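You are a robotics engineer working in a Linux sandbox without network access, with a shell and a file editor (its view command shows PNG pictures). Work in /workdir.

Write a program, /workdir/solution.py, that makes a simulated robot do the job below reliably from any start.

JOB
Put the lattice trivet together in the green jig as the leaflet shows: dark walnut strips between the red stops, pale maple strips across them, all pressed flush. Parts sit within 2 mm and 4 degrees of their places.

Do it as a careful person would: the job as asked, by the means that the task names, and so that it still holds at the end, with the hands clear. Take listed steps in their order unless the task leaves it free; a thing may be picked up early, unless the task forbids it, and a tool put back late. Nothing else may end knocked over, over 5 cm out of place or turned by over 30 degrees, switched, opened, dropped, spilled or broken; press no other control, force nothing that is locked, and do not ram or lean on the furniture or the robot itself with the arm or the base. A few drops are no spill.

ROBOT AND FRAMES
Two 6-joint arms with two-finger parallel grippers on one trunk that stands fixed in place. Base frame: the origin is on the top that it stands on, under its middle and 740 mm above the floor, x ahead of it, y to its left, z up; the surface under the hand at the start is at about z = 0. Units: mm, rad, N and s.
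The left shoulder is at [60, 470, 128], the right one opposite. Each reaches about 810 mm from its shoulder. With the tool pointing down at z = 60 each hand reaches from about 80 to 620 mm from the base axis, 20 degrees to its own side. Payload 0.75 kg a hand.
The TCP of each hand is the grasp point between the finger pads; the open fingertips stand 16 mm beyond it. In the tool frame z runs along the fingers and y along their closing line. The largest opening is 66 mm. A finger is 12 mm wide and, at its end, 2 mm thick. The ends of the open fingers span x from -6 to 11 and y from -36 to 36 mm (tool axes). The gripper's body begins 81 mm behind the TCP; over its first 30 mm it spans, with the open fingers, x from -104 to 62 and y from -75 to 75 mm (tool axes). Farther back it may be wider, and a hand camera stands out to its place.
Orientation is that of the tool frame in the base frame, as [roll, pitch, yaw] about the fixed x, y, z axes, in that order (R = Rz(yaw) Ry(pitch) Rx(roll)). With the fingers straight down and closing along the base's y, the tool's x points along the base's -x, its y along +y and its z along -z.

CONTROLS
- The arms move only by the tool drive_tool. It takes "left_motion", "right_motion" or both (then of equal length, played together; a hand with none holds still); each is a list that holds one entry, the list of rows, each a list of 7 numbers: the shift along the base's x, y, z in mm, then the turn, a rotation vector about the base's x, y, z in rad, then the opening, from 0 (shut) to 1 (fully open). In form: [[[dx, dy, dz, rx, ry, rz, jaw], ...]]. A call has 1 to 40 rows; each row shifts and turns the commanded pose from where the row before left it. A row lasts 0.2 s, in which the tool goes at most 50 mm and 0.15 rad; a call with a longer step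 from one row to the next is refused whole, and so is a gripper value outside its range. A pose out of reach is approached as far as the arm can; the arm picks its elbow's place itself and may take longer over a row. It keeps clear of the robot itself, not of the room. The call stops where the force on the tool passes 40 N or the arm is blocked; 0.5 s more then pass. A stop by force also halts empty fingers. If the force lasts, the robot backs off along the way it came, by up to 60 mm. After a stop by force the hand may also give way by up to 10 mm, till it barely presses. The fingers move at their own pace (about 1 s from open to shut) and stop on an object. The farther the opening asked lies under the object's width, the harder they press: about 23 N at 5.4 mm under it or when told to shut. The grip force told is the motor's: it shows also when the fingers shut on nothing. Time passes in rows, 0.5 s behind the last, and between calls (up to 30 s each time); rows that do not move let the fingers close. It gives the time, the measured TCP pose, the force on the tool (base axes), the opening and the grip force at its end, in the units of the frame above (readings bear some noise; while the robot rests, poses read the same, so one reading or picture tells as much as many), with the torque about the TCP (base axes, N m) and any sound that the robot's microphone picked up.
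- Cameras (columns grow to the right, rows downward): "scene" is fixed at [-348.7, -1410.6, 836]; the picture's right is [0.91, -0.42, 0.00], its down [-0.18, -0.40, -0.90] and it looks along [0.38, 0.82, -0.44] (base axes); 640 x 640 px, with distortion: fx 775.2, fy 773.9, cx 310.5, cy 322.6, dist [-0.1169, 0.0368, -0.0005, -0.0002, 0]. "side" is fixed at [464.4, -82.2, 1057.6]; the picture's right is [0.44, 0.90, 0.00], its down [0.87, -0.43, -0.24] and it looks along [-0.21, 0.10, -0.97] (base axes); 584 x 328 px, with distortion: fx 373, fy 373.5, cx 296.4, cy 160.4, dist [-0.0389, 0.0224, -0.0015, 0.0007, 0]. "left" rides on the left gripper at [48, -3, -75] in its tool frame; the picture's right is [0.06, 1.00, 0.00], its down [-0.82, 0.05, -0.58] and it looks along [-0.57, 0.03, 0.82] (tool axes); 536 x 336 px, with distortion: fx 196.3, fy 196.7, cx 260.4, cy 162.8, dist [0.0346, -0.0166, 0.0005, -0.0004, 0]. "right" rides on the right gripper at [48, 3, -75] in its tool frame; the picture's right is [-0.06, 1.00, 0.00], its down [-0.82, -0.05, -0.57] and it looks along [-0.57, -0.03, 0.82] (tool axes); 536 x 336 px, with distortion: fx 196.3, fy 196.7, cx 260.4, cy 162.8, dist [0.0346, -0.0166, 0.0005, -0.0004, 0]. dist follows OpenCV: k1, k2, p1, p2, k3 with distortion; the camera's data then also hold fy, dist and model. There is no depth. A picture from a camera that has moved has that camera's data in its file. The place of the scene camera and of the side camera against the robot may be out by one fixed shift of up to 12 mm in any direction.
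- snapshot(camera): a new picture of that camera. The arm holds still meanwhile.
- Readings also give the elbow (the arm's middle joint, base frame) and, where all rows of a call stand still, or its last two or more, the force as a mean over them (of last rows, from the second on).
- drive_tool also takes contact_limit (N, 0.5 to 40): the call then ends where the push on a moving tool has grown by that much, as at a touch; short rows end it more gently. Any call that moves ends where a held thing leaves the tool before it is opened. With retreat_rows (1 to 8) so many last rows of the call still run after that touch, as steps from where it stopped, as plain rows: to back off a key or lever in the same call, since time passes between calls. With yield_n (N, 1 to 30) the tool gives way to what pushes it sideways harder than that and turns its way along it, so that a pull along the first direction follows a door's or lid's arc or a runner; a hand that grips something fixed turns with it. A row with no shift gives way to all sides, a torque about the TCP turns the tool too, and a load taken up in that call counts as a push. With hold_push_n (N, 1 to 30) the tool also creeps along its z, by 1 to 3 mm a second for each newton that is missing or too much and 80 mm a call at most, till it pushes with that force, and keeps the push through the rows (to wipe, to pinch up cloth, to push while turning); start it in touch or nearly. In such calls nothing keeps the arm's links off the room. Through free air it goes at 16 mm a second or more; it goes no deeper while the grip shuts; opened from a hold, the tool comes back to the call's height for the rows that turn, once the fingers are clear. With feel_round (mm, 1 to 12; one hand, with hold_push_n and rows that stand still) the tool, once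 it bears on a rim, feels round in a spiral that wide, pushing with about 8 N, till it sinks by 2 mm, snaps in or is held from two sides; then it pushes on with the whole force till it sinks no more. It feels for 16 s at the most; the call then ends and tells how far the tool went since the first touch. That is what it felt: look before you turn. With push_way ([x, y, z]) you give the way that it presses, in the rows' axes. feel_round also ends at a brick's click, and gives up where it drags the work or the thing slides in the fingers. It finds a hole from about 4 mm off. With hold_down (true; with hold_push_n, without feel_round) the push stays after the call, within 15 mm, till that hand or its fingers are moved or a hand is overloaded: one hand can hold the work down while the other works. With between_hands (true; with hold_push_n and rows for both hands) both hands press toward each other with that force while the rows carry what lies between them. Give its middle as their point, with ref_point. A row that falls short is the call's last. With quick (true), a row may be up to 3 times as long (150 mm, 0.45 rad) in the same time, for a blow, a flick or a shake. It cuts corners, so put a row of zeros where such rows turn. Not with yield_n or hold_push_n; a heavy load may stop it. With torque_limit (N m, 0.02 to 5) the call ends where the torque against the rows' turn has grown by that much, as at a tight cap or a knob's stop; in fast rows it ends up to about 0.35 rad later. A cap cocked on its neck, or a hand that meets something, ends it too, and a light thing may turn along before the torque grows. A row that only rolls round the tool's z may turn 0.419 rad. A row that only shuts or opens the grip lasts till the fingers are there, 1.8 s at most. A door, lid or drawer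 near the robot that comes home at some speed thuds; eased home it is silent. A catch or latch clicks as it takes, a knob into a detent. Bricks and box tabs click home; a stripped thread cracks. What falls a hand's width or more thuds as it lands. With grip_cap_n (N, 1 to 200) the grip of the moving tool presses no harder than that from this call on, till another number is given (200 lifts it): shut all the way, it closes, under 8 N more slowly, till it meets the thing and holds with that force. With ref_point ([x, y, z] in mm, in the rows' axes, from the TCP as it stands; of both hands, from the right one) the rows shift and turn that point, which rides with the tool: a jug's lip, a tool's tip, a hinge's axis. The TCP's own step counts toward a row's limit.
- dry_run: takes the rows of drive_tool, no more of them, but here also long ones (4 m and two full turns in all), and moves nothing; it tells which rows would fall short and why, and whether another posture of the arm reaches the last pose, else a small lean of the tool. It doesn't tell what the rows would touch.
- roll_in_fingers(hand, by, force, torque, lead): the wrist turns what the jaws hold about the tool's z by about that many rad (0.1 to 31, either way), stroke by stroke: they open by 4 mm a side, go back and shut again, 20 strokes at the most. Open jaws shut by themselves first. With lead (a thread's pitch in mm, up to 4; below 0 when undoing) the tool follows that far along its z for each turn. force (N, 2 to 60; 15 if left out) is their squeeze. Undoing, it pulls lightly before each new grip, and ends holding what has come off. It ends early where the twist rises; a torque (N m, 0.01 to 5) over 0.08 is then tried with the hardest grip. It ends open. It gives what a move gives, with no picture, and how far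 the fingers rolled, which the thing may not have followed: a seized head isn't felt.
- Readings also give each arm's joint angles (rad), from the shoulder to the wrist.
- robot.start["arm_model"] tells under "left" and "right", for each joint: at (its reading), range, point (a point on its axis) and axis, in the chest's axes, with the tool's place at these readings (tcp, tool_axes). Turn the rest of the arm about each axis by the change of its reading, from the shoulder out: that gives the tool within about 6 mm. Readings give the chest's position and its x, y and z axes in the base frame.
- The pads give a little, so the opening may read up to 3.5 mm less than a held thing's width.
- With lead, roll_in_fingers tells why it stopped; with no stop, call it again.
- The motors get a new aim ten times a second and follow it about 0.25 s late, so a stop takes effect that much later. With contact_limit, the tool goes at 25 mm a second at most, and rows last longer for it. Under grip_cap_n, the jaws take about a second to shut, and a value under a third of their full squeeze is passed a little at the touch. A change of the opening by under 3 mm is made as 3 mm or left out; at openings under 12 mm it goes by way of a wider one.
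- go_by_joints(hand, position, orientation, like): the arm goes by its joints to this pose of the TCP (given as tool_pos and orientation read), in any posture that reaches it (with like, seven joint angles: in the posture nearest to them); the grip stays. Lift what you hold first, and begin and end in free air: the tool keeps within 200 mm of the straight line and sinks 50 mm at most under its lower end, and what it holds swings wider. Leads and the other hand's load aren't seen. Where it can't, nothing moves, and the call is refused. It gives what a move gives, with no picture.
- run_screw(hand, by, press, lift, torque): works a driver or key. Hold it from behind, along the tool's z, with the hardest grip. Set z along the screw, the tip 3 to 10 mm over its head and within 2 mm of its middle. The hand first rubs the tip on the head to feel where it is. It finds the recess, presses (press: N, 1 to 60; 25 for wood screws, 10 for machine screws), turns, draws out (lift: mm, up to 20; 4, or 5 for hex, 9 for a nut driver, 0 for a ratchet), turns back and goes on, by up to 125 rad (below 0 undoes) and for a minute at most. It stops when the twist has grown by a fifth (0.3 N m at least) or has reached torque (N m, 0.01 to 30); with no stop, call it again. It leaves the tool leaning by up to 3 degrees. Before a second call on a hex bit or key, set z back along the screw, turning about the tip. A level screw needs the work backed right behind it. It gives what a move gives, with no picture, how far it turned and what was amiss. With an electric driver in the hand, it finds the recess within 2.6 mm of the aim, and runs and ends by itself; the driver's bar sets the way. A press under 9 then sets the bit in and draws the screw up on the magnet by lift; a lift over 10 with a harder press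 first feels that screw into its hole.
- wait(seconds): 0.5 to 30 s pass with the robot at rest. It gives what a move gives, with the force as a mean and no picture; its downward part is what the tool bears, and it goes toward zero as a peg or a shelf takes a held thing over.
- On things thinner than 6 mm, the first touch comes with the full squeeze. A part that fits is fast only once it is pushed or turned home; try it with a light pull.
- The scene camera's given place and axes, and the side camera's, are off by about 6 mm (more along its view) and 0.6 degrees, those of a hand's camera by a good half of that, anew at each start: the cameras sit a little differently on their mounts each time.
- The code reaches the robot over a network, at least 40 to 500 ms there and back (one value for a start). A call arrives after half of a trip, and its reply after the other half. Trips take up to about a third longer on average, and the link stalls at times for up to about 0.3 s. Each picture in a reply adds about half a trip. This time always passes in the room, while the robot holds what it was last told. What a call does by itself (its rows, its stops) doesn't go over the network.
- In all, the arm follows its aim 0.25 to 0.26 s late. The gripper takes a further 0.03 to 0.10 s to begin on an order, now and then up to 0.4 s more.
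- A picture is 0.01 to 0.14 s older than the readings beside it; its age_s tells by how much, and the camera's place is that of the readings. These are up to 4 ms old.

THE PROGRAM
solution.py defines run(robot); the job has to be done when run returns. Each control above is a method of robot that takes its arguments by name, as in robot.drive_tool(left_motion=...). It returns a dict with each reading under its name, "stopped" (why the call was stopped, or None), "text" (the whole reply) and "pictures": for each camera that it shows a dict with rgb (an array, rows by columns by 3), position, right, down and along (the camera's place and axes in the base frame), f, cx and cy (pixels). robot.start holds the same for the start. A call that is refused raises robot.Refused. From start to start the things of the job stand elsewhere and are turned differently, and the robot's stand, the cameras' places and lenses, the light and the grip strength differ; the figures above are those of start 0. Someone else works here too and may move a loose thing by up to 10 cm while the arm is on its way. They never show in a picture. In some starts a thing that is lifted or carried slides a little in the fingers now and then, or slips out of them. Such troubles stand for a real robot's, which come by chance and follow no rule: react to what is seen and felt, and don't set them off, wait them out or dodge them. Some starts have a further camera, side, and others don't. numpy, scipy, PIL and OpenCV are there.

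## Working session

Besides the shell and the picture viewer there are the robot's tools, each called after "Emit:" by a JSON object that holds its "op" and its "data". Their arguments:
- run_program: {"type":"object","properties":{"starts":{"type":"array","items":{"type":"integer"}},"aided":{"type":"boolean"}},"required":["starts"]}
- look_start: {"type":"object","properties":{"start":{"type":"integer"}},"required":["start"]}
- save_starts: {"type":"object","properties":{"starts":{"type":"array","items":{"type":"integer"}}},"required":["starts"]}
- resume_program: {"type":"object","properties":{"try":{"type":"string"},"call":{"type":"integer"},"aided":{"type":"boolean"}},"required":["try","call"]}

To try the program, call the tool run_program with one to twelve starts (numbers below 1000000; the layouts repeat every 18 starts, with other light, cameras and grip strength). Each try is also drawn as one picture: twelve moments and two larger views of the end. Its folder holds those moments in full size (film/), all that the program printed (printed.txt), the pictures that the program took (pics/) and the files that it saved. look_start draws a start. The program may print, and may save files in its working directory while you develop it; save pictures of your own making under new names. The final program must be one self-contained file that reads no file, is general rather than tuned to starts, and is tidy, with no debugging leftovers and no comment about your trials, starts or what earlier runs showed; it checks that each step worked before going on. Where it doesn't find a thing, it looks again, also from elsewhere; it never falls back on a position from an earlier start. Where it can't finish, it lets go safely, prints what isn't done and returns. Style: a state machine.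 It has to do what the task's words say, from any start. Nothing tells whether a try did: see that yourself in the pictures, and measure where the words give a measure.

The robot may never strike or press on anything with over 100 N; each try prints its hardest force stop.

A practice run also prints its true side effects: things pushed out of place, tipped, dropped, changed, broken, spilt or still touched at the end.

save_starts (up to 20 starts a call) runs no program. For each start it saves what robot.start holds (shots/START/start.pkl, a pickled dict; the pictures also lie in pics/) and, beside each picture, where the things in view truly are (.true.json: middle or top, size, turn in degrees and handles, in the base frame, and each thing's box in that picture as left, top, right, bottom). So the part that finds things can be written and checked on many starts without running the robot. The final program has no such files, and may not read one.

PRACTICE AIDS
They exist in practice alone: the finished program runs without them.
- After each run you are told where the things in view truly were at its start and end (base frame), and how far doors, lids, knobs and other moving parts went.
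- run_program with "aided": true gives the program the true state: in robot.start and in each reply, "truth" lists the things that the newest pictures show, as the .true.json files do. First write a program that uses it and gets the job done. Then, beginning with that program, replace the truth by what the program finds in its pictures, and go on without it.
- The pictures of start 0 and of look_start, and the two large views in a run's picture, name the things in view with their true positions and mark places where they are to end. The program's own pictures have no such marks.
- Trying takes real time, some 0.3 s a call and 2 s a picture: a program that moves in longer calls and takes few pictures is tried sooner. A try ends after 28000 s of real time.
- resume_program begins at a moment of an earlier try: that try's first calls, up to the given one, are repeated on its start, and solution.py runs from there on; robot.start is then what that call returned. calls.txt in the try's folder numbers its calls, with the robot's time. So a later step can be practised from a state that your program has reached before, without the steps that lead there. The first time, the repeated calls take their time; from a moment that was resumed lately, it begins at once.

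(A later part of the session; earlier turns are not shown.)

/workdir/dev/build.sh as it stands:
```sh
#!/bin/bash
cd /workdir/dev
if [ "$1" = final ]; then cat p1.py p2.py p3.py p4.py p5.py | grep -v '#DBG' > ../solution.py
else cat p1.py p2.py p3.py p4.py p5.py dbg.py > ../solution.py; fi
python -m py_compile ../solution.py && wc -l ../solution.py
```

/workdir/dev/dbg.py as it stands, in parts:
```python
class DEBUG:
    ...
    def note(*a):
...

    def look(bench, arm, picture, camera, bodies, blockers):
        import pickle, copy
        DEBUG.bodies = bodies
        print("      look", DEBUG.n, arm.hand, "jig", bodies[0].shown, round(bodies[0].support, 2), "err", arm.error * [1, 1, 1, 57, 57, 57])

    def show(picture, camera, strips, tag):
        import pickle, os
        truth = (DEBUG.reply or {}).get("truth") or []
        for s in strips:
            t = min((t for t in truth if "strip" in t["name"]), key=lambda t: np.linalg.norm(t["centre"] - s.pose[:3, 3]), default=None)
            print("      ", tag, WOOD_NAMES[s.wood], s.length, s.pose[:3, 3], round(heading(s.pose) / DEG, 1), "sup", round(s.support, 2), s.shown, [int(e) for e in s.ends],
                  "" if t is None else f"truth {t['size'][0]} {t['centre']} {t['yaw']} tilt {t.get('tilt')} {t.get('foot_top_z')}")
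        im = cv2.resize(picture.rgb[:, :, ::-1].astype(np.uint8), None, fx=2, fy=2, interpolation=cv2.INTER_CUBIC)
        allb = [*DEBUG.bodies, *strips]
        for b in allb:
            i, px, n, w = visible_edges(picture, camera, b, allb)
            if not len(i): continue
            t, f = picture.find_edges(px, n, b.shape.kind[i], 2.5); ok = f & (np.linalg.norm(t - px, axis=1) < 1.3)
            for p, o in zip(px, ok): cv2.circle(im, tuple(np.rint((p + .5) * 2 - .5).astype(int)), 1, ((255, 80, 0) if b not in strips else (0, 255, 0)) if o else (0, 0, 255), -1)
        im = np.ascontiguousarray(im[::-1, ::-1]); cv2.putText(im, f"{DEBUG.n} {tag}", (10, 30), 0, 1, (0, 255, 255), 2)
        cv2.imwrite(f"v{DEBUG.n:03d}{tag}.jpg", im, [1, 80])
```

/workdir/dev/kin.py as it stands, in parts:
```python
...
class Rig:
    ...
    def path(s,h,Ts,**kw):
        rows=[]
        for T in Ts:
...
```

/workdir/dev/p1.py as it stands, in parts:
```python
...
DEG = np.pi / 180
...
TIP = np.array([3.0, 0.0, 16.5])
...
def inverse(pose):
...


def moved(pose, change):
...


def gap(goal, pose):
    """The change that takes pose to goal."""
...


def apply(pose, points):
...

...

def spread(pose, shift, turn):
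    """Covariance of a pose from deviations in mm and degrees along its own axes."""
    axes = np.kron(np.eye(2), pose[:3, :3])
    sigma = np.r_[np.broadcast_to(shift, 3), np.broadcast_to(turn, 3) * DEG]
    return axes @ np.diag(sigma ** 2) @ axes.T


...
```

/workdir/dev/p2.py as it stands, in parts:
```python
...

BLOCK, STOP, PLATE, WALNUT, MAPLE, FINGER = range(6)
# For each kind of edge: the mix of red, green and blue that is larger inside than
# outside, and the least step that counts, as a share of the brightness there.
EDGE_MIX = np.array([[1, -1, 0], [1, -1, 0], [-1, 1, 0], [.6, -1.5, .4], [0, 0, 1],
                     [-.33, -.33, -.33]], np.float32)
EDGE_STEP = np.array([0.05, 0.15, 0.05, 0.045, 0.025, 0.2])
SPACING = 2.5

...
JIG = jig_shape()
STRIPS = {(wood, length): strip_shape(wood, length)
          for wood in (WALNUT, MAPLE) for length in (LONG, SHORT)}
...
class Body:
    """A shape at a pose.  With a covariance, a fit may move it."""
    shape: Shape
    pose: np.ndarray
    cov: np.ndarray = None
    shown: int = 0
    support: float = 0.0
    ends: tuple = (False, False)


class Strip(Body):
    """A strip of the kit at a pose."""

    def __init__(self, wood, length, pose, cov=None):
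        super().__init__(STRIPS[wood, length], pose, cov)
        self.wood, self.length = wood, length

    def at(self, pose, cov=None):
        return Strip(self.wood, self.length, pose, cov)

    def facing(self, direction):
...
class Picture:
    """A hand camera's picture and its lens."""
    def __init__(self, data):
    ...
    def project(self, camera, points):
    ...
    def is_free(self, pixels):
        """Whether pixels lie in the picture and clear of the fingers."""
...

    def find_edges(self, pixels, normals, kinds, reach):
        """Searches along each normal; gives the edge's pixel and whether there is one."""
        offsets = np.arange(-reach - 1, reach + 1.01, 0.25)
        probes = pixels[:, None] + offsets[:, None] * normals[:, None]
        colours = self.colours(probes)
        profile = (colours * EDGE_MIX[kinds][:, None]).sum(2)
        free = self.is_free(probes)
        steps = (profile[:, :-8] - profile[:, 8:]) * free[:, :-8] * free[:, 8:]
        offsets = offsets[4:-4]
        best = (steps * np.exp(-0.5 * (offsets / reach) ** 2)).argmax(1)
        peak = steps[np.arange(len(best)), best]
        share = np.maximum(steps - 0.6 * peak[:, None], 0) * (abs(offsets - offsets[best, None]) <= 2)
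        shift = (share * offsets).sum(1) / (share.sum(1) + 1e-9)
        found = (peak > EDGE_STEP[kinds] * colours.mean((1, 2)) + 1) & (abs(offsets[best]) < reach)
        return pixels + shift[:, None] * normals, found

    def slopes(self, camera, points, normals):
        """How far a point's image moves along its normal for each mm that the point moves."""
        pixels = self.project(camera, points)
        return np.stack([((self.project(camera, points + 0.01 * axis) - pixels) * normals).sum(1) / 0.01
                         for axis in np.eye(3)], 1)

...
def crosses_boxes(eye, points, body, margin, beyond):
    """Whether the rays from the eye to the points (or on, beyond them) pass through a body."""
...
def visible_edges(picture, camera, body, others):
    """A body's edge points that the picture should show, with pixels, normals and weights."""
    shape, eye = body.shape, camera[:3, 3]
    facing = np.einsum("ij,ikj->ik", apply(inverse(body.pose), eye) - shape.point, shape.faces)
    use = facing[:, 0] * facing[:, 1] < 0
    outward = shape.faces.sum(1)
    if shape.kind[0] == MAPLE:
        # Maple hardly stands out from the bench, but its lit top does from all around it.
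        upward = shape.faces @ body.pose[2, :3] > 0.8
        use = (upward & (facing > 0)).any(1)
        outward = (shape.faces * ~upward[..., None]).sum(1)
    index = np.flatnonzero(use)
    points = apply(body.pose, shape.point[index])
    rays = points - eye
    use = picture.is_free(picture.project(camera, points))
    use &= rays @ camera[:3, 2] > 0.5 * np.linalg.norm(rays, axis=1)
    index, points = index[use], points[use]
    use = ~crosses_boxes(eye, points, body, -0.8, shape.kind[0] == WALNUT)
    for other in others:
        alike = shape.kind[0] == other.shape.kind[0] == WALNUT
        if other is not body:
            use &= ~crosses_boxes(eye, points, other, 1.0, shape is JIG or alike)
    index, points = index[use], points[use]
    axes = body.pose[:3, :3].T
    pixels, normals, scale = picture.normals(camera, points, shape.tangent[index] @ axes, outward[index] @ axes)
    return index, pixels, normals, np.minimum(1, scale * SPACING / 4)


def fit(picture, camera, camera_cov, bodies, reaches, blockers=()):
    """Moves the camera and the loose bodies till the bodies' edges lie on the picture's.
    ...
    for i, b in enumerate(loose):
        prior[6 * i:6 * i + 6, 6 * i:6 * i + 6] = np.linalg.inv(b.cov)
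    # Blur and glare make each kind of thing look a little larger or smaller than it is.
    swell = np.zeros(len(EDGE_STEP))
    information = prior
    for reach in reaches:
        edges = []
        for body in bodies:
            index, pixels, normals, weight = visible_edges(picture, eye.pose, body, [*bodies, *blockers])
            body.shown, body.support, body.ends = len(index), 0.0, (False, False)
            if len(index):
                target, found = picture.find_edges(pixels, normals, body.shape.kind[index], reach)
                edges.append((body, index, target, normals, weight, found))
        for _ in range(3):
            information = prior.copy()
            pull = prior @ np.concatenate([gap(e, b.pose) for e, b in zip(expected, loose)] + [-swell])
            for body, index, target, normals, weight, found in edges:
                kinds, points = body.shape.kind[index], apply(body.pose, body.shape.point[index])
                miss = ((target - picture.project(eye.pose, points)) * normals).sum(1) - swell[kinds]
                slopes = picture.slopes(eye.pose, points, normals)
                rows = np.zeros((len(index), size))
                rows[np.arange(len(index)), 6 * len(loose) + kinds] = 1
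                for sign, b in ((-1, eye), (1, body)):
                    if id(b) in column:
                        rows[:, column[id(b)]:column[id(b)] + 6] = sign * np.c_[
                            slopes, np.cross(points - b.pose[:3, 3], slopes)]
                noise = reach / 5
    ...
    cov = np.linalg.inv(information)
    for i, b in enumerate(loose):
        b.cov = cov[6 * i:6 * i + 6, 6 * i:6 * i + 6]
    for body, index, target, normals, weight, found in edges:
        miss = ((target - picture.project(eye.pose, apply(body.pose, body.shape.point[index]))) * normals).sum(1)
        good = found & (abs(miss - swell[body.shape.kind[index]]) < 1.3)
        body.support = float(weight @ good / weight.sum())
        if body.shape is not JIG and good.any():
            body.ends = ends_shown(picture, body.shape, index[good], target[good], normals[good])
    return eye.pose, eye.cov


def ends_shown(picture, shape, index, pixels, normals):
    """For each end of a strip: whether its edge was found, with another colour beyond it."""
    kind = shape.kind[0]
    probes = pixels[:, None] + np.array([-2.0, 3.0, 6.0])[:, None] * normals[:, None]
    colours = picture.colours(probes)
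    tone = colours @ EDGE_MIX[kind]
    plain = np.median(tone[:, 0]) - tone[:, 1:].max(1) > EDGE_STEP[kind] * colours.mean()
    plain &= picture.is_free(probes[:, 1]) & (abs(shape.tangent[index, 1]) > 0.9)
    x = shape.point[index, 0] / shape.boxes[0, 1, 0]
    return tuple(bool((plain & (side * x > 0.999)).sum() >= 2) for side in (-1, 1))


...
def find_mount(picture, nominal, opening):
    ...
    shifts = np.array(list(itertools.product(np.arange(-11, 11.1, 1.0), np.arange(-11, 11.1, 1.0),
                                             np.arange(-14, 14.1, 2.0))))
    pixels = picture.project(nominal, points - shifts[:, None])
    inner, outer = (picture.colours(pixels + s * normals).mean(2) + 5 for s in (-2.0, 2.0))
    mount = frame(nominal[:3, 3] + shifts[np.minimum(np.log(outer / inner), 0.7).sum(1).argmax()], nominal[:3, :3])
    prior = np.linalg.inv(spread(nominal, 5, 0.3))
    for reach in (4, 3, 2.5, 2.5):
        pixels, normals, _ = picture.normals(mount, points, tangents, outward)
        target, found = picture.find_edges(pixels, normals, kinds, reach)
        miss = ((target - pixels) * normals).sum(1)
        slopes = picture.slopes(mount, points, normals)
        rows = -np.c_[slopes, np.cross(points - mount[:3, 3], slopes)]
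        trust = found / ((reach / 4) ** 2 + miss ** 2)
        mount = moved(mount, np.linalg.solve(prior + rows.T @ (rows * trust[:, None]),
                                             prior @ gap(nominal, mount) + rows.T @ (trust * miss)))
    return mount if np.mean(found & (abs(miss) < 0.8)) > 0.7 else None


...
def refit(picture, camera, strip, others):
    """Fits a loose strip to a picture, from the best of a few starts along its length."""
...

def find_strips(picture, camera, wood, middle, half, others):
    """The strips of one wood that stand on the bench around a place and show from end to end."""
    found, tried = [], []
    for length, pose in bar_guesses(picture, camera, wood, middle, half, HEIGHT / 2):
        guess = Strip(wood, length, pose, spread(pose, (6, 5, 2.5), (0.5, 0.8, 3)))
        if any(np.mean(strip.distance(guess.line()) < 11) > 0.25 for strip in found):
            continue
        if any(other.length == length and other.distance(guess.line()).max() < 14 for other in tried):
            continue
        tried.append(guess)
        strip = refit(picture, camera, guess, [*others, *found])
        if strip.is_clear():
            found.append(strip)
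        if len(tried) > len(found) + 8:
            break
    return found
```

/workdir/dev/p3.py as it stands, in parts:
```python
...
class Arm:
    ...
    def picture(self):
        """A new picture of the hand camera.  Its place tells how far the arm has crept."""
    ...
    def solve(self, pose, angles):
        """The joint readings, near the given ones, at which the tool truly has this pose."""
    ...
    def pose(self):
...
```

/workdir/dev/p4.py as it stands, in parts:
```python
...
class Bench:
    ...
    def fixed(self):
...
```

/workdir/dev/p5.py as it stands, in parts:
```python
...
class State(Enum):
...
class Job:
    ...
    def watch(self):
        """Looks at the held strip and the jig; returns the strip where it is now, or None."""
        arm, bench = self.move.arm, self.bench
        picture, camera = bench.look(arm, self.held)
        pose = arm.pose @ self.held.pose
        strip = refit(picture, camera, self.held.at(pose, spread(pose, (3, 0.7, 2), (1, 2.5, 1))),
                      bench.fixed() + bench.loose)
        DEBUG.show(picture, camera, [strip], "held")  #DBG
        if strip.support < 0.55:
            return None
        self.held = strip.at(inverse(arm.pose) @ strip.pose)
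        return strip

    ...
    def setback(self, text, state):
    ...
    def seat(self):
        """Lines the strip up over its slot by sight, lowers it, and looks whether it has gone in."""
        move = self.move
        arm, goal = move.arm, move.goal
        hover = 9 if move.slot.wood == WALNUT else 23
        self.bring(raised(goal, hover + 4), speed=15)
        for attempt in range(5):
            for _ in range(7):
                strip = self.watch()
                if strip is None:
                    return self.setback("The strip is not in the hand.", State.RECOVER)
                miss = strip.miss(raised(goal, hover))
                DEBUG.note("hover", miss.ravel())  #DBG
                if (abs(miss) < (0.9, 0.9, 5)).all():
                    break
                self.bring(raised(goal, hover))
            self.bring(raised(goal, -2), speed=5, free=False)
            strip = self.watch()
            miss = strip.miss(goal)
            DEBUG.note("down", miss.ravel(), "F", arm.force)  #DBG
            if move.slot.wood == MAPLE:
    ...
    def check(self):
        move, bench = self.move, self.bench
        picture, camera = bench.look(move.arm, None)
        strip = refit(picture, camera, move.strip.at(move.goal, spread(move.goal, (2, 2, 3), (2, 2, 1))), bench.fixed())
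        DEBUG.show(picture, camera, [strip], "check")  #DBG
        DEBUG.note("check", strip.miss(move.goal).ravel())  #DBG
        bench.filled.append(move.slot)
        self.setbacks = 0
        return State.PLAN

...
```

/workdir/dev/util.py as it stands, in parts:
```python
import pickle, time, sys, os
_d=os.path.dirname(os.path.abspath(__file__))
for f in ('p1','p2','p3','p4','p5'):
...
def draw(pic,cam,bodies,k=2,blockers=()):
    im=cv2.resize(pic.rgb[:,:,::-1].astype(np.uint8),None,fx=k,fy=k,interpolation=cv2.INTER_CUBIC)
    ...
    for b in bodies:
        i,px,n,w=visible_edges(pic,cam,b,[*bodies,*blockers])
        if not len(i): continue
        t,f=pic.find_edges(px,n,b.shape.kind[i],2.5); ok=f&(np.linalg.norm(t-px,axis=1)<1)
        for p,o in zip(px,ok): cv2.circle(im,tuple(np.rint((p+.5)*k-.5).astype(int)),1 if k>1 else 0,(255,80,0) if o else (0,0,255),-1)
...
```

View /workdir/tmp/a.png

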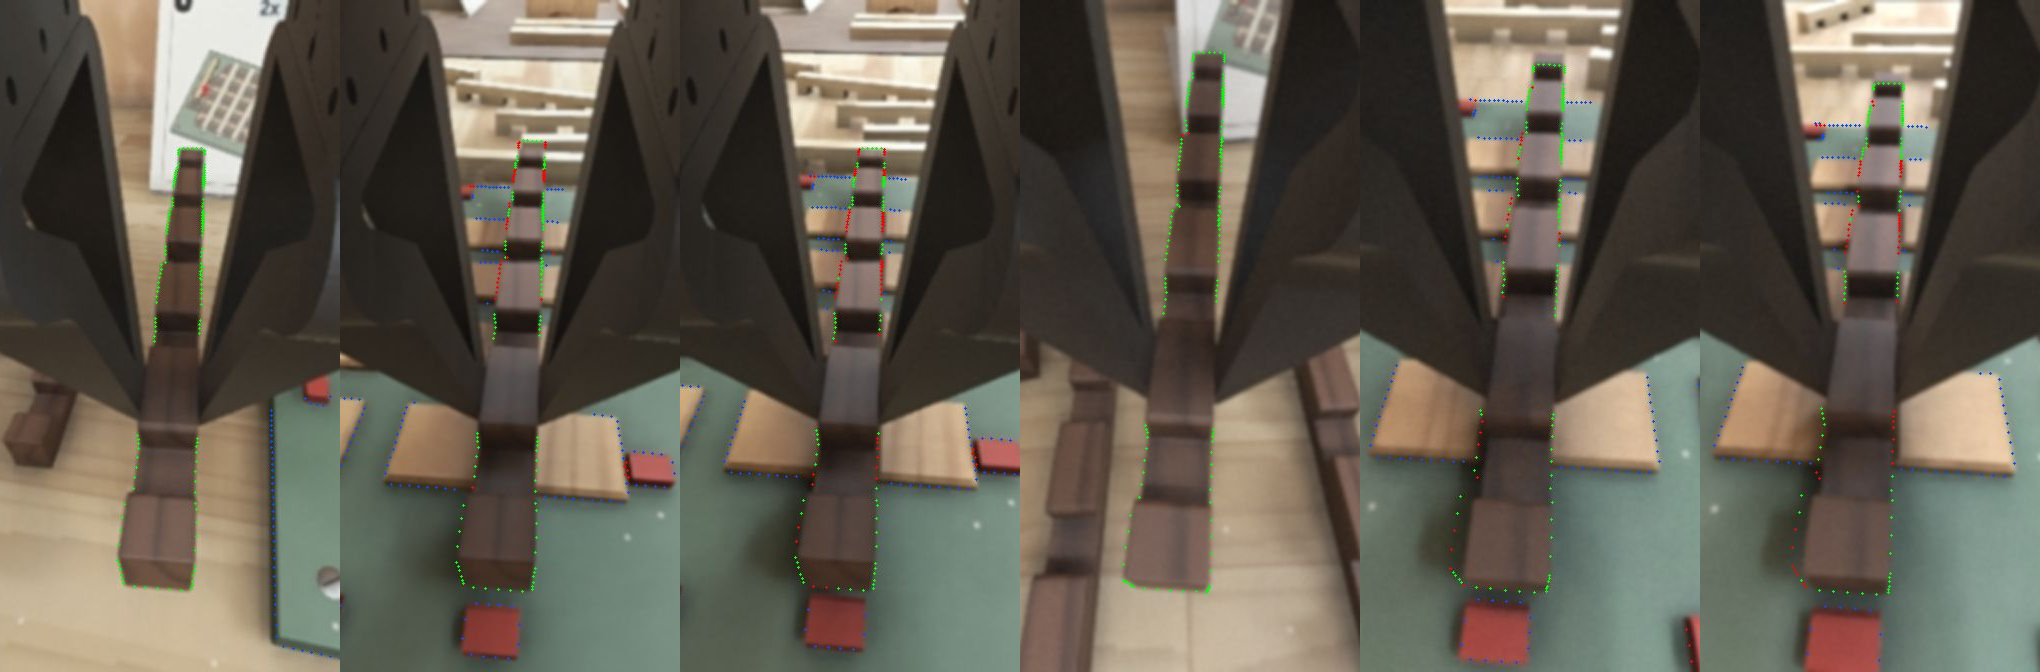

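```bash
cd /workdir/dev && python - <<'EOF'
import re
s=open('p1.py').read()
s=s.replace('''def spread(pose, shift, turn):
    """Covariance of a pose from deviations in mm and degrees along its own axes."""
    axes = np.kron(np.eye(2), pose[:3, :3])
    sigma = np.r_[np.broadcast_to(shift, 3), np.broadcast_to(turn, 3) * DEG]
''','''def spread(pose, shift, turn, pivot=None):
    """Covariance of a pose from deviations in mm and degrees along its own axes."""
    axes = np.kron(np.eye(2), pose[:3, :3])
    if pivot is not None:
        axes[:3, 3:] = np.cross(pose[:3, :3].T, pose[:3, 3] - pivot).T
    sigma = np.r_[np.broadcast_to(shift, 3), np.broadcast_to(turn, 3) * DEG]
''')
open('p1.py','w').write(s)

s=open('p2.py').read()
s=s.replace('''BLOCK, STOP, PLATE, WALNUT, MAPLE, FINGER = range(6)
# For each kind of edge: the mix of red, green and blue that is larger inside than
# outside, and the least step that counts, as a share of the brightness there.
EDGE_MIX = np.array([[1, -1, 0], [1, -1, 0], [-1, 1, 0], [.6, -1.5, .4], [0, 0, 1],
                     [-.33, -.33, -.33]], np.float32)
EDGE_STEP = np.array([0.05, 0.15, 0.05, 0.045, 0.025, 0.2])
''','''BLOCK, STOP, PLATE, WALNUT, MAPLE, FINGER, TOOTH, ANY = range(8)
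# For each kind of edge: the mix of red, green and blue that is larger inside than
# outside, and the least step that counts, as a share of the brightness there.
# A TOOTH of a walnut strip stands out from the notch behind it; ANY is any change of colour.
EDGE_MIX = np.array([[1, -1, 0], [1, -1, 0], [-1, 1, 0], [.6, -1.5, .4], [0, 0, 1],
                     [-.33, -.33, -.33], [.33, .33, .33], [0, 0, 0]], np.float32)
EDGE_STEP = np.array([0.05, 0.15, 0.05, 0.045, 0.025, 0.2, 0.06, 0.07])
''')
s=s.replace('''    cov: np.ndarray = None
    shown: int = 0
''','''    cov: np.ndarray = None
    tracked: bool = False
    shown: int = 0
''')
s=s.replace('''    """A shape at a pose.  With a covariance, a fit may move it."""''','''    """A shape at a pose.  With a covariance, a fit may move it.

    A tracked body is known closely enough for any edge of the picture to count as its own.
    """''')
s=s.replace('''    def __init__(self, wood, length, pose, cov=None):
        super().__init__(STRIPS[wood, length], pose, cov)
        self.wood, self.length = wood, length

    def at(self, pose, cov=None):
        return Strip(self.wood, self.length, pose, cov)
''','''    def __init__(self, wood, length, pose, cov=None, tracked=False):
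        super().__init__(STRIPS[wood, length], pose, cov, tracked)
        self.wood, self.length = wood, length

    def at(self, pose, cov=None, tracked=False):
        return Strip(self.wood, self.length, pose, cov, tracked)
''')
a=s.index('    def find_edges('); b=s.index('    def slopes(')
s=s[:a]+'''    def steps(self, pixels, normals, kinds, reach):
        """Offsets along the normals, and each edge's step there in units of the least that counts."""
        offsets = np.arange(-reach - 1, reach + 1.01, 0.25)
        probes = pixels[:, None] + offsets[:, None] * normals[:, None]
        colours, free = self.colours(probes), self.is_free(probes)
        change, mean = colours[:, :-8] - colours[:, 8:], (colours[:, :-8] + colours[:, 8:]) / 2 + 1
        steps = (change * EDGE_MIX[kinds][:, None]).sum(2)
        # A change of hue weighs more than one of brightness, which a shadow makes too.
        hue = change - mean * (change.sum(2) / mean.sum(2))[..., None]
        steps = np.where((kinds == ANY)[:, None], np.hypot(change.mean(2), 2 * np.linalg.norm(hue, axis=2)), steps)
        least = EDGE_STEP[kinds] * colours.mean((1, 2)) + np.where(kinds == ANY, 4, 1)
        return offsets[4:-4], steps * free[:, :-8] * free[:, 8:] / least[:, None]

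    def find_edges(self, pixels, normals, kinds, reach):
        """Searches along each normal; gives the edge's pixel and whether there is one."""
        offsets, steps = self.steps(pixels, normals, kinds, reach)
        best = (steps * np.exp(-0.5 * (offsets / reach) ** 2)).argmax(1)
        peak = steps[np.arange(len(best)), best]
        share = np.maximum(steps - 0.6 * peak[:, None], 0) * (abs(offsets - offsets[best, None]) <= 2)
        shift = (share * offsets).sum(1) / (share.sum(1) + 1e-9)
        return pixels + shift[:, None] * normals, (peak > 1) & (abs(offsets[best]) < reach)

'''+s[b:]
s=s.replace('''    """A body's edge points that the picture should show, with pixels, normals and weights."""''','''    """A body's edge points that the picture should show, with pixels, normals, kinds and weights."""''')
s=s.replace('''    use = ~crosses_boxes(eye, points, body, -0.8, shape.kind[0] == WALNUT)
    for other in others:
        alike = shape.kind[0] == other.shape.kind[0] == WALNUT
        if other is not body:
            use &= ~crosses_boxes(eye, points, other, 1.0, shape is JIG or alike)
    index, points = index[use], points[use]
''','''    use = ~crosses_boxes(eye, points, body, -0.8, False)
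    kinds = np.where(body.tracked, ANY, shape.kind[index])
    if shape.kind[0] == WALNUT:
        backed = crosses_boxes(eye, points, body, -0.8, True)
        kinds[backed] = TOOTH
        use &= ~backed | body.tracked & (abs(shape.tangent[index, 1]) > 0.9)
    for other in others:
        alike = shape.kind[0] == other.shape.kind[0] == WALNUT
        if other is not body:
            use &= ~crosses_boxes(eye, points, other, 1.0, shape is JIG or alike)
    index, points = index[use], points[use]
''')
s=s.replace("    return index, pixels, normals, np.minimum(1, scale * SPACING / 4)","    return index, pixels, normals, kinds[use], np.minimum(1, scale * SPACING / 4)")
s=s.replace('''            index, pixels, normals, weight = visible_edges(picture, eye.pose, body, [*bodies, *blockers])''','''            index, pixels, normals, kinds, weight = visible_edges(picture, eye.pose, body, [*bodies, *blockers])''')
s=s.replace('''picture.find_edges(pixels, normals, body.shape.kind[index], reach)
                edges.append((body, index, target, normals, weight, found))''','''picture.find_edges(pixels, normals, kinds, reach)
                edges.append((body, index, target, normals, kinds, weight, found))''')
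s=s.replace('''            for body, index, target, normals, weight, found in edges:
                kinds, points = body.shape.kind[index], apply(body.pose, body.shape.point[index])''','''            for body, index, target, normals, kinds, weight, found in edges:
                points = apply(body.pose, body.shape.point[index])''')
s=s.replace('''    for body, index, target, normals, weight, found in edges:
        miss = ((target - picture.project(eye.pose, apply(body.pose, body.shape.point[index]))) * normals).sum(1)
        good = found & (abs(miss - swell[body.shape.kind[index]]) < 1.3)''','''    for body, index, target, normals, kinds, weight, found in edges:
        miss = ((target - picture.project(eye.pose, apply(body.pose, body.shape.point[index]))) * normals).sum(1)
        good = found & (abs(miss - swell[kinds]) < 1.3)''')
s=s.replace("ends_shown(picture, body.shape, index[good]","ends_shown(picture, body, index[good]")
s=s.replace('''def ends_shown(picture, shape, index, pixels, normals):
    """For each end of a strip: whether its edge was found, with another colour beyond it."""
    kind = shape.kind[0]
''','''def ends_shown(picture, strip, index, pixels, normals):
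    """For each end of a strip: whether its edge was found, with another colour beyond it."""
    shape, kind = strip.shape, strip.wood
''')
s=s.replace('''    plain &= picture.is_free(probes[:, 1]) & (abs(shape.tangent[index, 1]) > 0.9)''','''    plain = (plain | strip.tracked) & picture.is_free(probes[:, 1]) & (abs(shape.tangent[index, 1]) > 0.9)''')
s=s.replace('''def find_strips(''','''def track(picture, camera, strip, others):
    """Fits a strip that may have shifted a little: tries many poses by its covariance, refines the best."""
    strip = strip.at(strip.pose, strip.cov, True)
    root, draws = np.linalg.cholesky(strip.cov), np.random.default_rng(0).standard_normal((12000, 6))
    expected = strip.pose
    for scale in (1.0, 0.3):
        index, pixels, normals, kinds, weight = visible_edges(picture, camera, strip, others)
        if len(index) < 10:
            return strip
        offsets, steps = picture.steps(pixels, normals, kinds, 30)
        merit = cv2.GaussianBlur((steps / (2 + abs(steps))).astype(np.float32), (9, 1), 2)
        # The few edges that run across the strip are all that tell its place along it.
        weight = weight * np.where(abs(strip.shape.tangent[index, 1]) > 0.9, 4, 1)
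        points = apply(strip.pose, strip.shape.point[index])
        slopes = picture.slopes(camera, points, normals)
        changes = scale * np.r_[draws, draws[:4000] / 4] @ root.T
        shifts = changes @ np.c_[slopes, np.cross(points - strip.pose[:3, 3], slopes)].T
        columns = np.clip(np.rint((shifts - offsets[0]) * 4), 0, len(offsets) - 1).astype(int)
        unlikely = np.linalg.norm(np.linalg.solve(root, (changes + gap(strip.pose, expected)).T), axis=0)
        score = merit[np.arange(len(index)), columns] @ weight - 1.5 * unlikely
        strip.pose = moved(strip.pose, changes[score.argmax()])
    fit(picture, camera, None, [strip], (2.5, 2.5, 2), others)
    return strip


def find_strips(''')
open('p2.py','w').write(s)

for f in ('util.py','dbg.py'):
    s=open(f).read()
    s=s.replace("i,px,n,w=visible_edges","i,px,n,kk,w=visible_edges").replace("b.shape.kind[i],2.5","kk,2.5")
    s=s.replace("i, px, n, w = visible_edges","i, px, n, kk, w = visible_edges").replace("b.shape.kind[i], 2.5","kk, 2.5")
    open(f,'w').write(s)
EOF
cat > t11.py <<'EOF'
exec(open('/workdir/dev/util.py').read().replace("os.path.dirname(os.path.abspath(__file__))","'/workdir/dev'"))
import json,glob
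def load(f):
    d=json.load(open(f.replace('.png','.json'))); d['rgb']=cv2.imread(f)[:,:,::-1].copy(); return Picture(d)
print(sorted(os.listdir('/workdir/runs/008_start20/pics'))); print(open('/workdir/runs/008_start20/pics/000_left.json').read())
EOF
python t11.py
```

```text
['000_left.json', '000_left.png', '000_right.json', '000_right.png', '000_scene.json', '000_scene.png', '000_side.json', '000_side.png', '005_right.json', '005_right.png', '008_right.json', '008_right.png', '011_right.json', '011_right.png', '013_right.json', '013_right.png', '016_right.json', '016_right.png', '018_right.json', '018_right.png', '022_left.json', '022_left.png', '025_left.json', '025_left.png', '028_left.json', '028_left.png', '030_left.json', '030_left.png', '033_left.json', '033_left.png', '035_left.json', '035_left.png', '039_left.json', '039_left.png', '043_left.json', '043_left.png', '048_left.json', '048_left.png', '052_left.json', '052_left.png', '054_left.json', '054_left.png', '057_left.json', '057_left.png', '059_left.json', '059_left.png', '061_left.json', '061_left.png', '064_left.json', '064_left.png', '066_left.json', '066_left.png', '070_left.json', '070_left.png']
{"position": [255.8, 178.9, 350.2], "right": [-0.0551, 0.9983, 0.0168], "down": [0.8256, 0.0362, 0.5632], "along": [0.5616, 0.0449, -0.8262], "f": 196.3, "cx": 260.4, "cy": 162.8, "fy": 196.7, "dist": [0.0346, -0.0166, 0.0005, -0.0004, 0], "model": "radial", "age_s": 0.024}
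```

```bash
cd /workdir/dev && python - <<'EOF'
s=open('p5.py').read()
s=s.replace('''        strip = refit(picture, camera, self.held.at(pose, spread(pose, (3, 0.7, 2), (1, 2.5, 1))),
                      bench.fixed() + bench.loose)
''','''        doubt = spread(pose, (3, 0.6, 1.2), (0.7, 2.5, 0.6), apply(arm.pose, TIP))
        strip = track(picture, camera, self.held.at(pose, doubt), bench.fixed() + bench.loose)
''')
s=s.replace('''            strip = self.watch()
            miss = strip.miss(goal)
            DEBUG.note("down"''','''            strip = self.watch()
            if strip is None:
                return self.setback("The strip is not in the hand.", State.RECOVER)
            miss = strip.miss(goal)
            DEBUG.note("down"''')
s=s.replace('''        strip = refit(picture, camera, move.strip.at(move.goal, spread(move.goal, (2, 2, 3), (2, 2, 1))), bench.fixed())''','''        strip = track(picture, camera, move.strip.at(move.goal, spread(move.goal, (2, 2, 3), (2, 2, 1))), bench.fixed())''')
s=s.replace('''        DEBUG.show(picture, camera, [strip], "held")  #DBG
''','''        DEBUG.show(picture, camera, [strip], "held", pose)  #DBG
        DEBUG.note("inhand", gap(inverse(arm.pose) @ strip.pose, self.held.pose) * [1, 1, 1, 57, 57, 57])  #DBG
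''')
open('p5.py','w').write(s)
s=open('dbg.py').read()
s=s.replace("def show(picture, camera, strips, tag):","def show(picture, camera, strips, tag, prior=None):")
s=s.replace('''        im = cv2.resize(''','''        pack = lambda b: (getattr(b, "wood", None), getattr(b, "length", None), b.pose)
        pickle.dump(dict(data=DEBUG.reply["pictures"], free=np.packbits(picture.free), camera=camera, strips=[pack(s) for s in strips], bodies=[pack(b) for b in DEBUG.bodies],
                         blockers=[pack(b) for b in DEBUG.blockers], prior=prior, truth=truth, tool=DEBUG.arm.pose), open(f"d{DEBUG.n:03d}{tag}.pkl", "wb")) if DEBUG.dump else None
        im = cv2.resize(''')
s=s.replace("        DEBUG.bodies = bodies\n","        DEBUG.bodies, DEBUG.blockers, DEBUG.arm = bodies, blockers, arm\n")
s=s.replace("    n = 0\n","    n = 0\n    dump = True\n",1)
open('dbg.py','w').write(s)
EOF
./build.sh; df -h /workdir | tail -1
```

```text
1313 ../solution.py
/dev/vda        252G  1.9G   80G   3% /
```

Emit:
{"op": "run_program", "data": {"starts": [20,29], "aided": true}}

```text
start 20: the program ran to its end; ended at 140 s after 88 calls; force stops 0; side effects: trivet walnut1 is still touched; picture: runs/009_start20/film.png
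truly, at the start (base frame, mm): long walnut strip middle [188.0, 138.0, 9.0], turned 10.0 degrees; long walnut strip middle [276.0, 240.0, 9.0], turned -5.0 degrees; long walnut strip middle [226.0, 282.0, 9.0], turned -1.0 degrees; short walnut strip middle [212.0, 198.0, 9.0], turned 1.0 degrees; short walnut strip middle [304.0, 324.0, 9.0], turned 11.0 degrees; long maple strip middle [143.0, -183.0, 9.0], turned -10.0 degrees; long maple strip middle [267.0, -279.0, 9.0], turned 0.0 degrees; long maple strip middle [208.0, -340.0, 9.0], turned 0.0 degrees; short maple strip middle [175.0, -237.0, 9.0], turned -6.0 degrees; short maple strip middle [340.0, -470.0, 9.0], turned -120.0 degrees; leaflet middle [517.0, 42.0, 133.0], turned -86.0 degrees; buffing cloth middle [290.0, 515.0, 21.0], its own corners [[301.0, 512.0, 1.0], [313.0, 589.0, 1.0], [217.0, 529.0, 1.0], [255.0, 395.0, 10.0]], 19% lying open
truly, at the end (base frame, mm): long walnut strip middle [188.0, 138.0, 9.0], turned 10.0 degrees; long walnut strip middle [270.0, -19.0, 27.0], turned -90.0 degrees; long walnut strip middle [226.0, 282.0, 9.0], turned -1.0 degrees; short walnut strip middle [212.0, 198.0, 9.0], turned 1.0 degrees; short walnut strip middle [304.0, 324.0, 9.0], turned 11.0 degrees; long maple strip middle [143.0, -183.0, 9.0], turned -10.0 degrees; long maple strip middle [267.0, -279.0, 9.0], turned 0.0 degrees; long maple strip middle [208.0, -340.0, 9.0], turned 0.0 degrees; short maple strip middle [175.0, -237.0, 9.0], turned -6.0 degrees; short maple strip middle [340.0, -470.0, 9.0], turned -120.0 degrees; leaflet middle [517.0, 42.0, 133.0], turned -86.0 degrees; tread board middle [146.0, -736.0, 9.0], turned -1.0 degrees
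alnut 208.0 [272.6 -23.5  28.7] -89.8 sup 0.87 181 [1, 1] truth 208.0 [272.0, -23.0, 29.0] -90.0 tilt 1 [19.0, 39.0]
   inhand [-1.5  0.1  1.  -0.1 -0.4  0.1]
   hover [ 2.7  0.8 -2.2  2.7  0.7 -0.4]
      look 32 left jig 278 0.94 err [ 0.4  0.1  1.   0.1 -0.1  0.1]
       held walnut 208.0 [270.6 -20.3  27.8] -89.8 sup 0.9 182 [1, 1] truth 208.0 [270.0, -20.0, 28.0] -90.0 tilt 1 [19.0, 38.0]
   inhand [ 0.3  0.  -0.  -0.1 -0.1 -0. ]
   hover [-0.5 -1.3 -1.7 -0.5 -1.2 -2.6]
      look 33 left jig 260 0.96 err [ 0.4 -0.1  0.7  0.2  0.   0.1]
       held walnut 208.0 [272.2 -23.   23.3] -89.8 sup 0.85 177 [0, 1] truth 208.0 [271.0, -22.0, 24.0] -90.0 tilt 1 [12.0, 35.0]
   inhand [-0.2 -0.1 -0.8  0.3 -0.8  0. ]
   down [ 2.3  0.2 -0.2  2.2  0.4  4.8] F [-2.4  3.1  6.9]
      look 34 left jig 273 0.93 err [ 0.4 -0.1  0.6  0.2  0.   0.1]
       held walnut 208.0 [271.6 -19.1  25.2] -89.8 sup 0.84 179 [0, 1] truth 208.0 [271.0, -19.0, 25.0] -90.0 tilt 1 [16.0, 34.0]
   inhand [ 0.8 -0.1 -0.7  0.1 -0.2  0.1]
   hover [-1.6 -0.2 -4.6 -1.6 -0.2 -5. ]
      look 35 left jig 271 0.94 err [ 0.5  0.1  1.4  0.1 -0.  -0. ]
       held walnut 208.0 [272.3 -21.6  28. ] -89.8 sup 0.82 182 [1, 1] truth 208.0 [272.0, -21.0, 28.0] -90.0 tilt 0 [19.0, 38.0]
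   inhand [-0.9  0.   0.4 -0.  -0.1  0. ]
   hover [ 0.8  0.4 -2.4  0.8  0.4 -1.7]
      look 36 left jig 291 0.93 err [-0.3  0.3  0.7  0.2  0.1 -0. ]
       held walnut 208.0 [273.1 -22.2  24.6] -89.8 sup 0.93 182 [1, 1] truth 208.0 [272.0, -22.0, 25.0] -90.0 tilt 1 [15.0, 35.0]
   inhand [ 0.1 -0.  -0.1  0.1 -0.1  0. ]
   down [1.4 1.1 2.7 1.4 1.4 4.5] F [0.  1.4 5.5]
      look 37 left jig 281 0.95 err [0.5 0.3 0.5 0.3 0.  0.1]
       held walnut 208.0 [274.1 -22.8  30.3] -89.7 sup 0.93 182 [1, 1] truth 208.0 [273.0, -22.0, 31.0] -90.0 tilt 0 [21.0, 40.0]
   inhand [-0.   0.1 -0.1 -0.3 -0.1 -0. ]
   hover [2.  1.9 0.1 2.  2.5 0.4]
      look 38 left jig 281 0.94 err [ 0.   0.3  0.9  0.  -0.   0.2]
       held walnut 208.0 [271.5 -20.2  28.3] -89.6 sup 0.82 182 [1, 1] truth 208.0 [271.0, -21.0, 28.0] -90.0 tilt 0 [19.0, 37.0]
   inhand [ 1.1 -0.1 -0.6  0.5  0.3  0. ]
   hover [-0.6 -0.8 -1.  -0.6  0.1 -2.3]
      look 39 left jig 264 0.96 err [ 1.   0.2  1.1  0.2 -0.   0. ]
       held walnut 208.0 [272.9 -23.5  24.6] -89.7 sup 0.92 182 [1, 1] truth 208.0 [272.0, -23.0, 25.0] -90.0 tilt 1 [15.0, 35.0]
   inhand [-1.1  0.   0.7  0.  -0.3  0. ]
   down [2.7 0.9 2.5 2.7 1.2 4.7] F [-0.9  1.5  4.2]
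== GIVE_UP t=139.6 pic=39

start 29: the program ran to its end; ended at 152 s after 113 calls; force stops 0; side effects: trivet walnut2 is still touched; picture: runs/009_start29/film.png
truly, at the start (base frame, mm): long walnut strip middle [298.0, 96.0, 9.0], turned -173.0 degrees; long walnut strip middle [286.0, 191.0, 9.0], turned 178.0 degrees; long walnut strip middle [363.0, 234.0, 9.0], turned 177.0 degrees; short walnut strip middle [296.0, 146.0, 9.0], turned 4.0 degrees; short walnut strip middle [391.0, 315.0, 9.0], turned 17.0 degrees; long maple strip middle [321.0, -236.0, 9.0], turned 0.0 degrees; long maple strip middle [212.0, -336.0, 9.0], turned 1.0 degrees; long maple strip middle [267.0, -405.0, 9.0], turned -17.0 degrees; short maple strip middle [228.0, -277.0, 9.0], turned 5.0 degrees; short maple strip middle [408.0, -511.0, 9.0], turned 152.0 degrees; leaflet middle [567.0, -61.0, 133.0], turned -89.0 degrees; buffing cloth middle [340.0, 465.0, 21.0], its own corners [[351.0, 462.0, 1.0], [363.0, 539.0, 1.0], [267.0, 479.0, 1.0], [305.0, 345.0, 10.0]], 19% lying open
truly, at the end (base frame, mm): long walnut strip middle [278.0, -69.0, 29.0], turned 90.0 degrees; long walnut strip middle [286.0, 191.0, 9.0], turned 178.0 degrees; long walnut strip middle [363.0, 234.0, 9.0], turned 177.0 degrees; short walnut strip middle [296.0, 146.0, 9.0], turned 4.0 degrees; short walnut strip middle [391.0, 315.0, 9.0], turned 17.0 degrees; long maple strip middle [321.0, -236.0, 9.0], turned 0.0 degrees; long maple strip middle [212.0, -336.0, 9.0], turned 1.0 degrees; long maple strip middle [267.0, -405.0, 9.0], turned -17.0 degrees; short maple strip middle [228.0, -277.0, 9.0], turned 5.0 degrees; short maple strip middle [408.0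, -511.0, 9.0], turned 152.0 degrees; leaflet middle [567.0, -61.0, 133.0], turned -89.0 degrees; tread board middle [196.0, -786.0, 9.0], turned -1.0 degrees
   held walnut 208.0 [280.3 -73.4  22.8] -90.2 sup 0.86 175 [0, 0] truth 208.0 [279.0, -70.0, 23.0] 90.0 tilt 0 [14.0, 32.0]
   inhand [ 0.3 -0.  -0.1  0.4  0.1 -0.1]
   down [-0.2 -0.1  1.4 -0.2  0.1  2.1] F [0.2 0.3 2.2]
      look 43 left jig 239 0.94 err [-0.3 -0.5 -0.3  0.2  0.4 -0.2]
       held walnut 208.0 [279.8 -71.9  28.9] -90.2 sup 0.93 179 [1, 1] truth 208.0 [279.0, -69.0, 29.0] 90.0 tilt 1 [19.0, 39.0]
   inhand [ 0.9 -0.1 -0.7  0.2  0.3 -0. ]
   hover [-1.7 -0.6 -0.1 -1.7 -0.5 -2.1]
      look 44 left jig 237 0.94 err [-0.3 -0.6  0.   0.2  0.4 -0.4]
       held walnut 208.0 [280.1 -71.9  29.3] -90.2 sup 0.85 179 [1, 1] truth 208.0 [279.0, -71.0, 28.0] 90.0 tilt 0 [19.0, 38.0]
   inhand [ 1.1 -0.1 -1.1 -0.1  0.6 -0.1]
   hover [-1.7 -0.4  0.9 -1.7 -0.2 -2.2]
      look 45 left jig 237 0.94 err [-0.2 -0.8  0.8  0.1  0.3 -0.3]
       held walnut 208.0 [279.3 -75.8  28.2] -90.3 sup 0.95 181 [1, 1] truth 208.0 [278.0, -72.0, 28.0] 90.0 tilt 1 [18.0, 39.0]
   inhand [-2.3  0.1  1.6  0.1 -1.1  0.1]
   hover [ 2.3 -1.1 -3.5  2.3 -1.2 -0.1]
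      look 46 left jig 245 0.92 err [-0.5 -0.4 -0.4  0.2  0.4 -0.3]
       held walnut 208.0 [280.1 -71.9  29.1] -90.0 sup 0.9 181 [1, 1] truth 208.0 [279.0, -68.0, 30.0] 90.0 tilt 1 [19.0, 40.0]
   inhand [ 0.1 -0.   0.4 -0.2  0.3  0.1]
   hover [-1.7 -0.7 -0.  -1.7  0.2 -1.8]
      look 47 left jig 243 0.94 err [-0.3 -0.1 -0.9  0.3  0.4 -0.1]
       held walnut 208.0 [279.5 -74.3  30.3] -90.0 sup 0.92 181 [1, 1] truth 208.0 [278.0, -70.0, 31.0] 90.0 tilt 0 [22.0, 40.0]
   inhand [-0.1  0.1 -0.2 -0.2 -0.2  0. ]
   hover [ 0.7 -1.2 -0.2  0.7 -0.4  0.8]
      look 48 left jig 237 0.95 err [-0.1 -0.5 -0.5  0.2  0.4 -0.1]
       held walnut 208.0 [278.1 -71.5  30.6] -90.6 sup 0.94 181 [1, 1] truth 208.0 [277.0, -69.0, 31.0] 90.0 tilt 1 [21.0, 40.0]
   inhand [ 1.3 -0.1 -0.8 -0.1  0.6  0. ]
   hover [-2.  -1.7  1.8 -2.  -2.9 -0.5]
      look 49 left jig 249 0.94 err [-0.5 -0.5 -0.9  0.2  0.5 -0.3]
       held walnut 208.0 [280.  -76.2  33.4] -90.5 sup 0.93 181 [1, 0] truth 208.0 [279.0, -73.0, 33.0] 90.0 tilt 1 [23.0, 43.0]
   inhand [-1.3  0.   0.6  0.3 -0.6 -0.1]
   hover [ 2.7  0.   1.6  2.6 -0.8  5.1]
      look 50 left jig 251 0.93 err [-0.6 -0.8 -0.4  0.3  0.4 -0.3]
       held walnut 208.0 [281.4 -73.8  24.9] -89.9 sup 0.92 175 [0, 1] truth 208.0 [280.0, -70.0, 25.0] 90.0 tilt 0 [16.0, 34.0]
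   inhand [ 0.1 -0.  -0.1  0.   0.  -0. ]
   down [0.2 0.4 3.2 0.2 1.6 4.6] F [ 0.6 -0.4  2.6]
== GIVE_UP t=151.7 pic=50
```

```bash
cd /workdir; grep -E "inhand|hover|down|==" runs/009_start20/printed.txt | sed -n 8,60p | paste - - | cut -c1-150; cat > dev/crop.py <<'EOF'
import cv2,numpy as np,glob,sys
d=sys.argv[1]; ns=sys.argv[2].split(','); x0,x1=(int(v) for v in sys.argv[3].split(':')) if len(sys.argv)>3 else (400,700)
ims=[cv2.imread(glob.glob(f'/workdir/runs/{d}/v{int(n):03d}*.jpg')[0])[:,x0:x1] for n in ns]
per=max(1,2150//(x1-x0)); per=min(per,len(ims)); ims+=[ims[0]*0]*(-len(ims)%per)
for im,n in zip(ims,ns): cv2.putText(im,n,(5,25),0,0.9,(0,255,255),2)
cv2.imwrite('/workdir/tmp/a.png',np.vstack([np.hstack(ims[i:i+per]) for i in range(0,len(ims),per)]))
EOF
python dev/crop.py 009_start20 15,31,32,37,38,39
```

```text
   hover [-1.   1.   4.  -1.1  1.1  2.6]	   inhand [ 1.3 -0.1 -1.   0.3  0.6 -0.1]
   hover [-0.7  1.   3.4 -0.7  1.3  1.8]	   inhand [-0.7  0.1  0.6 -0.2 -0.3  0.1]
   hover [ 0.8  1.3 -1.6  0.8  0.5 -0.4]	   inhand [ 0.1 -0.  -0.1 -0.1  0.1 -0. ]
   hover [-0.1 -0.2  1.  -0.1 -0.6  0.5]	   inhand [-1.5  0.3  0.4  0.  -0.9 -0.1]
   down [ 3.2 -0.3 -0.2  3.2  0.   4.4] F [-1.7  3.3  6.9]	   inhand [ 0.9 -0.1 -0.6  0.1 -0.  -0. ]
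   hover [-1.8  0.1 -4.4 -1.8 -0.  -4.6]	   inhand [ 0.5  0.  -0.4 -0.2  0.2  0. ]
   hover [-0.5  1.8  2.3 -0.5  1.8  1.2]	   inhand [-1.3  0.1  0.8 -0.2 -0.2 -0. ]
   hover [2.6 1.5 0.2 2.6 2.  1.6]	   inhand [ 1.5 -0.2 -0.9  0.6  0.3 -0. ]
   hover [-0.7 -0.4  1.9 -0.8  0.1  0.5]	   inhand [-0.8  0.2 -0.1 -0.3 -0.8 -0.1]
   down [3.2 0.  0.4 3.1 0.3 4.7] F [ 1.5 -2.9 10. ]	   inhand [-0.7  0.1  0.4 -0.2 -0.1 -0. ]
   hover [ 2.4 -0.6 -2.2  2.4 -0.3 -1.1]	   inhand [ 1.   0.1 -0.4 -0.6  0.2 -0. ]
   hover [-0.7 -0.6 -0.6 -0.7 -2.1 -2.1]	   inhand [-1.1 -0.   0.6  0.1 -0.2  0.1]
   hover [ 3.5 -1.7  0.8  3.5 -1.7  3. ]	   inhand [ 0.1 -0.1 -0.1  0.4  0.1 -0. ]
   hover [1.7 0.  1.5 1.7 0.1 2.3]	   inhand [ 1.5 -0.2 -1.1  0.3  0.5 -0.1]
   hover [-0.7  1.3  3.  -0.7  1.5  1.5]	   inhand [-1.5  0.1  1.  -0.1 -0.4  0.1]
   hover [ 2.7  0.8 -2.2  2.7  0.7 -0.4]	   inhand [ 0.3  0.  -0.  -0.1 -0.1 -0. ]
   hover [-0.5 -1.3 -1.7 -0.5 -1.2 -2.6]	   inhand [-0.2 -0.1 -0.8  0.3 -0.8  0. ]
   down [ 2.3  0.2 -0.2  2.2  0.4  4.8] F [-2.4  3.1  6.9]	   inhand [ 0.8 -0.1 -0.7  0.1 -0.2  0.1]
   hover [-1.6 -0.2 -4.6 -1.6 -0.2 -5. ]	   inhand [-0.9  0.   0.4 -0.  -0.1  0. ]
   hover [ 0.8  0.4 -2.4  0.8  0.4 -1.7]	   inhand [ 0.1 -0.  -0.1  0.1 -0.1  0. ]
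   down [1.4 1.1 2.7 1.4 1.4 4.5] F [0.  1.4 5.5]	   inhand [-0.   0.1 -0.1 -0.3 -0.1 -0. ]
   hover [2.  1.9 0.1 2.  2.5 0.4]	   inhand [ 1.1 -0.1 -0.6  0.5  0.3  0. ]
   hover [-0.6 -0.8 -1.  -0.6  0.1 -2.3]	   inhand [-1.1  0.   0.7  0.  -0.3  0. ]
   down [2.7 0.9 2.5 2.7 1.2 4.7] F [-0.9  1.5  4.2]	== GIVE_UP t=139.6 pic=39
```

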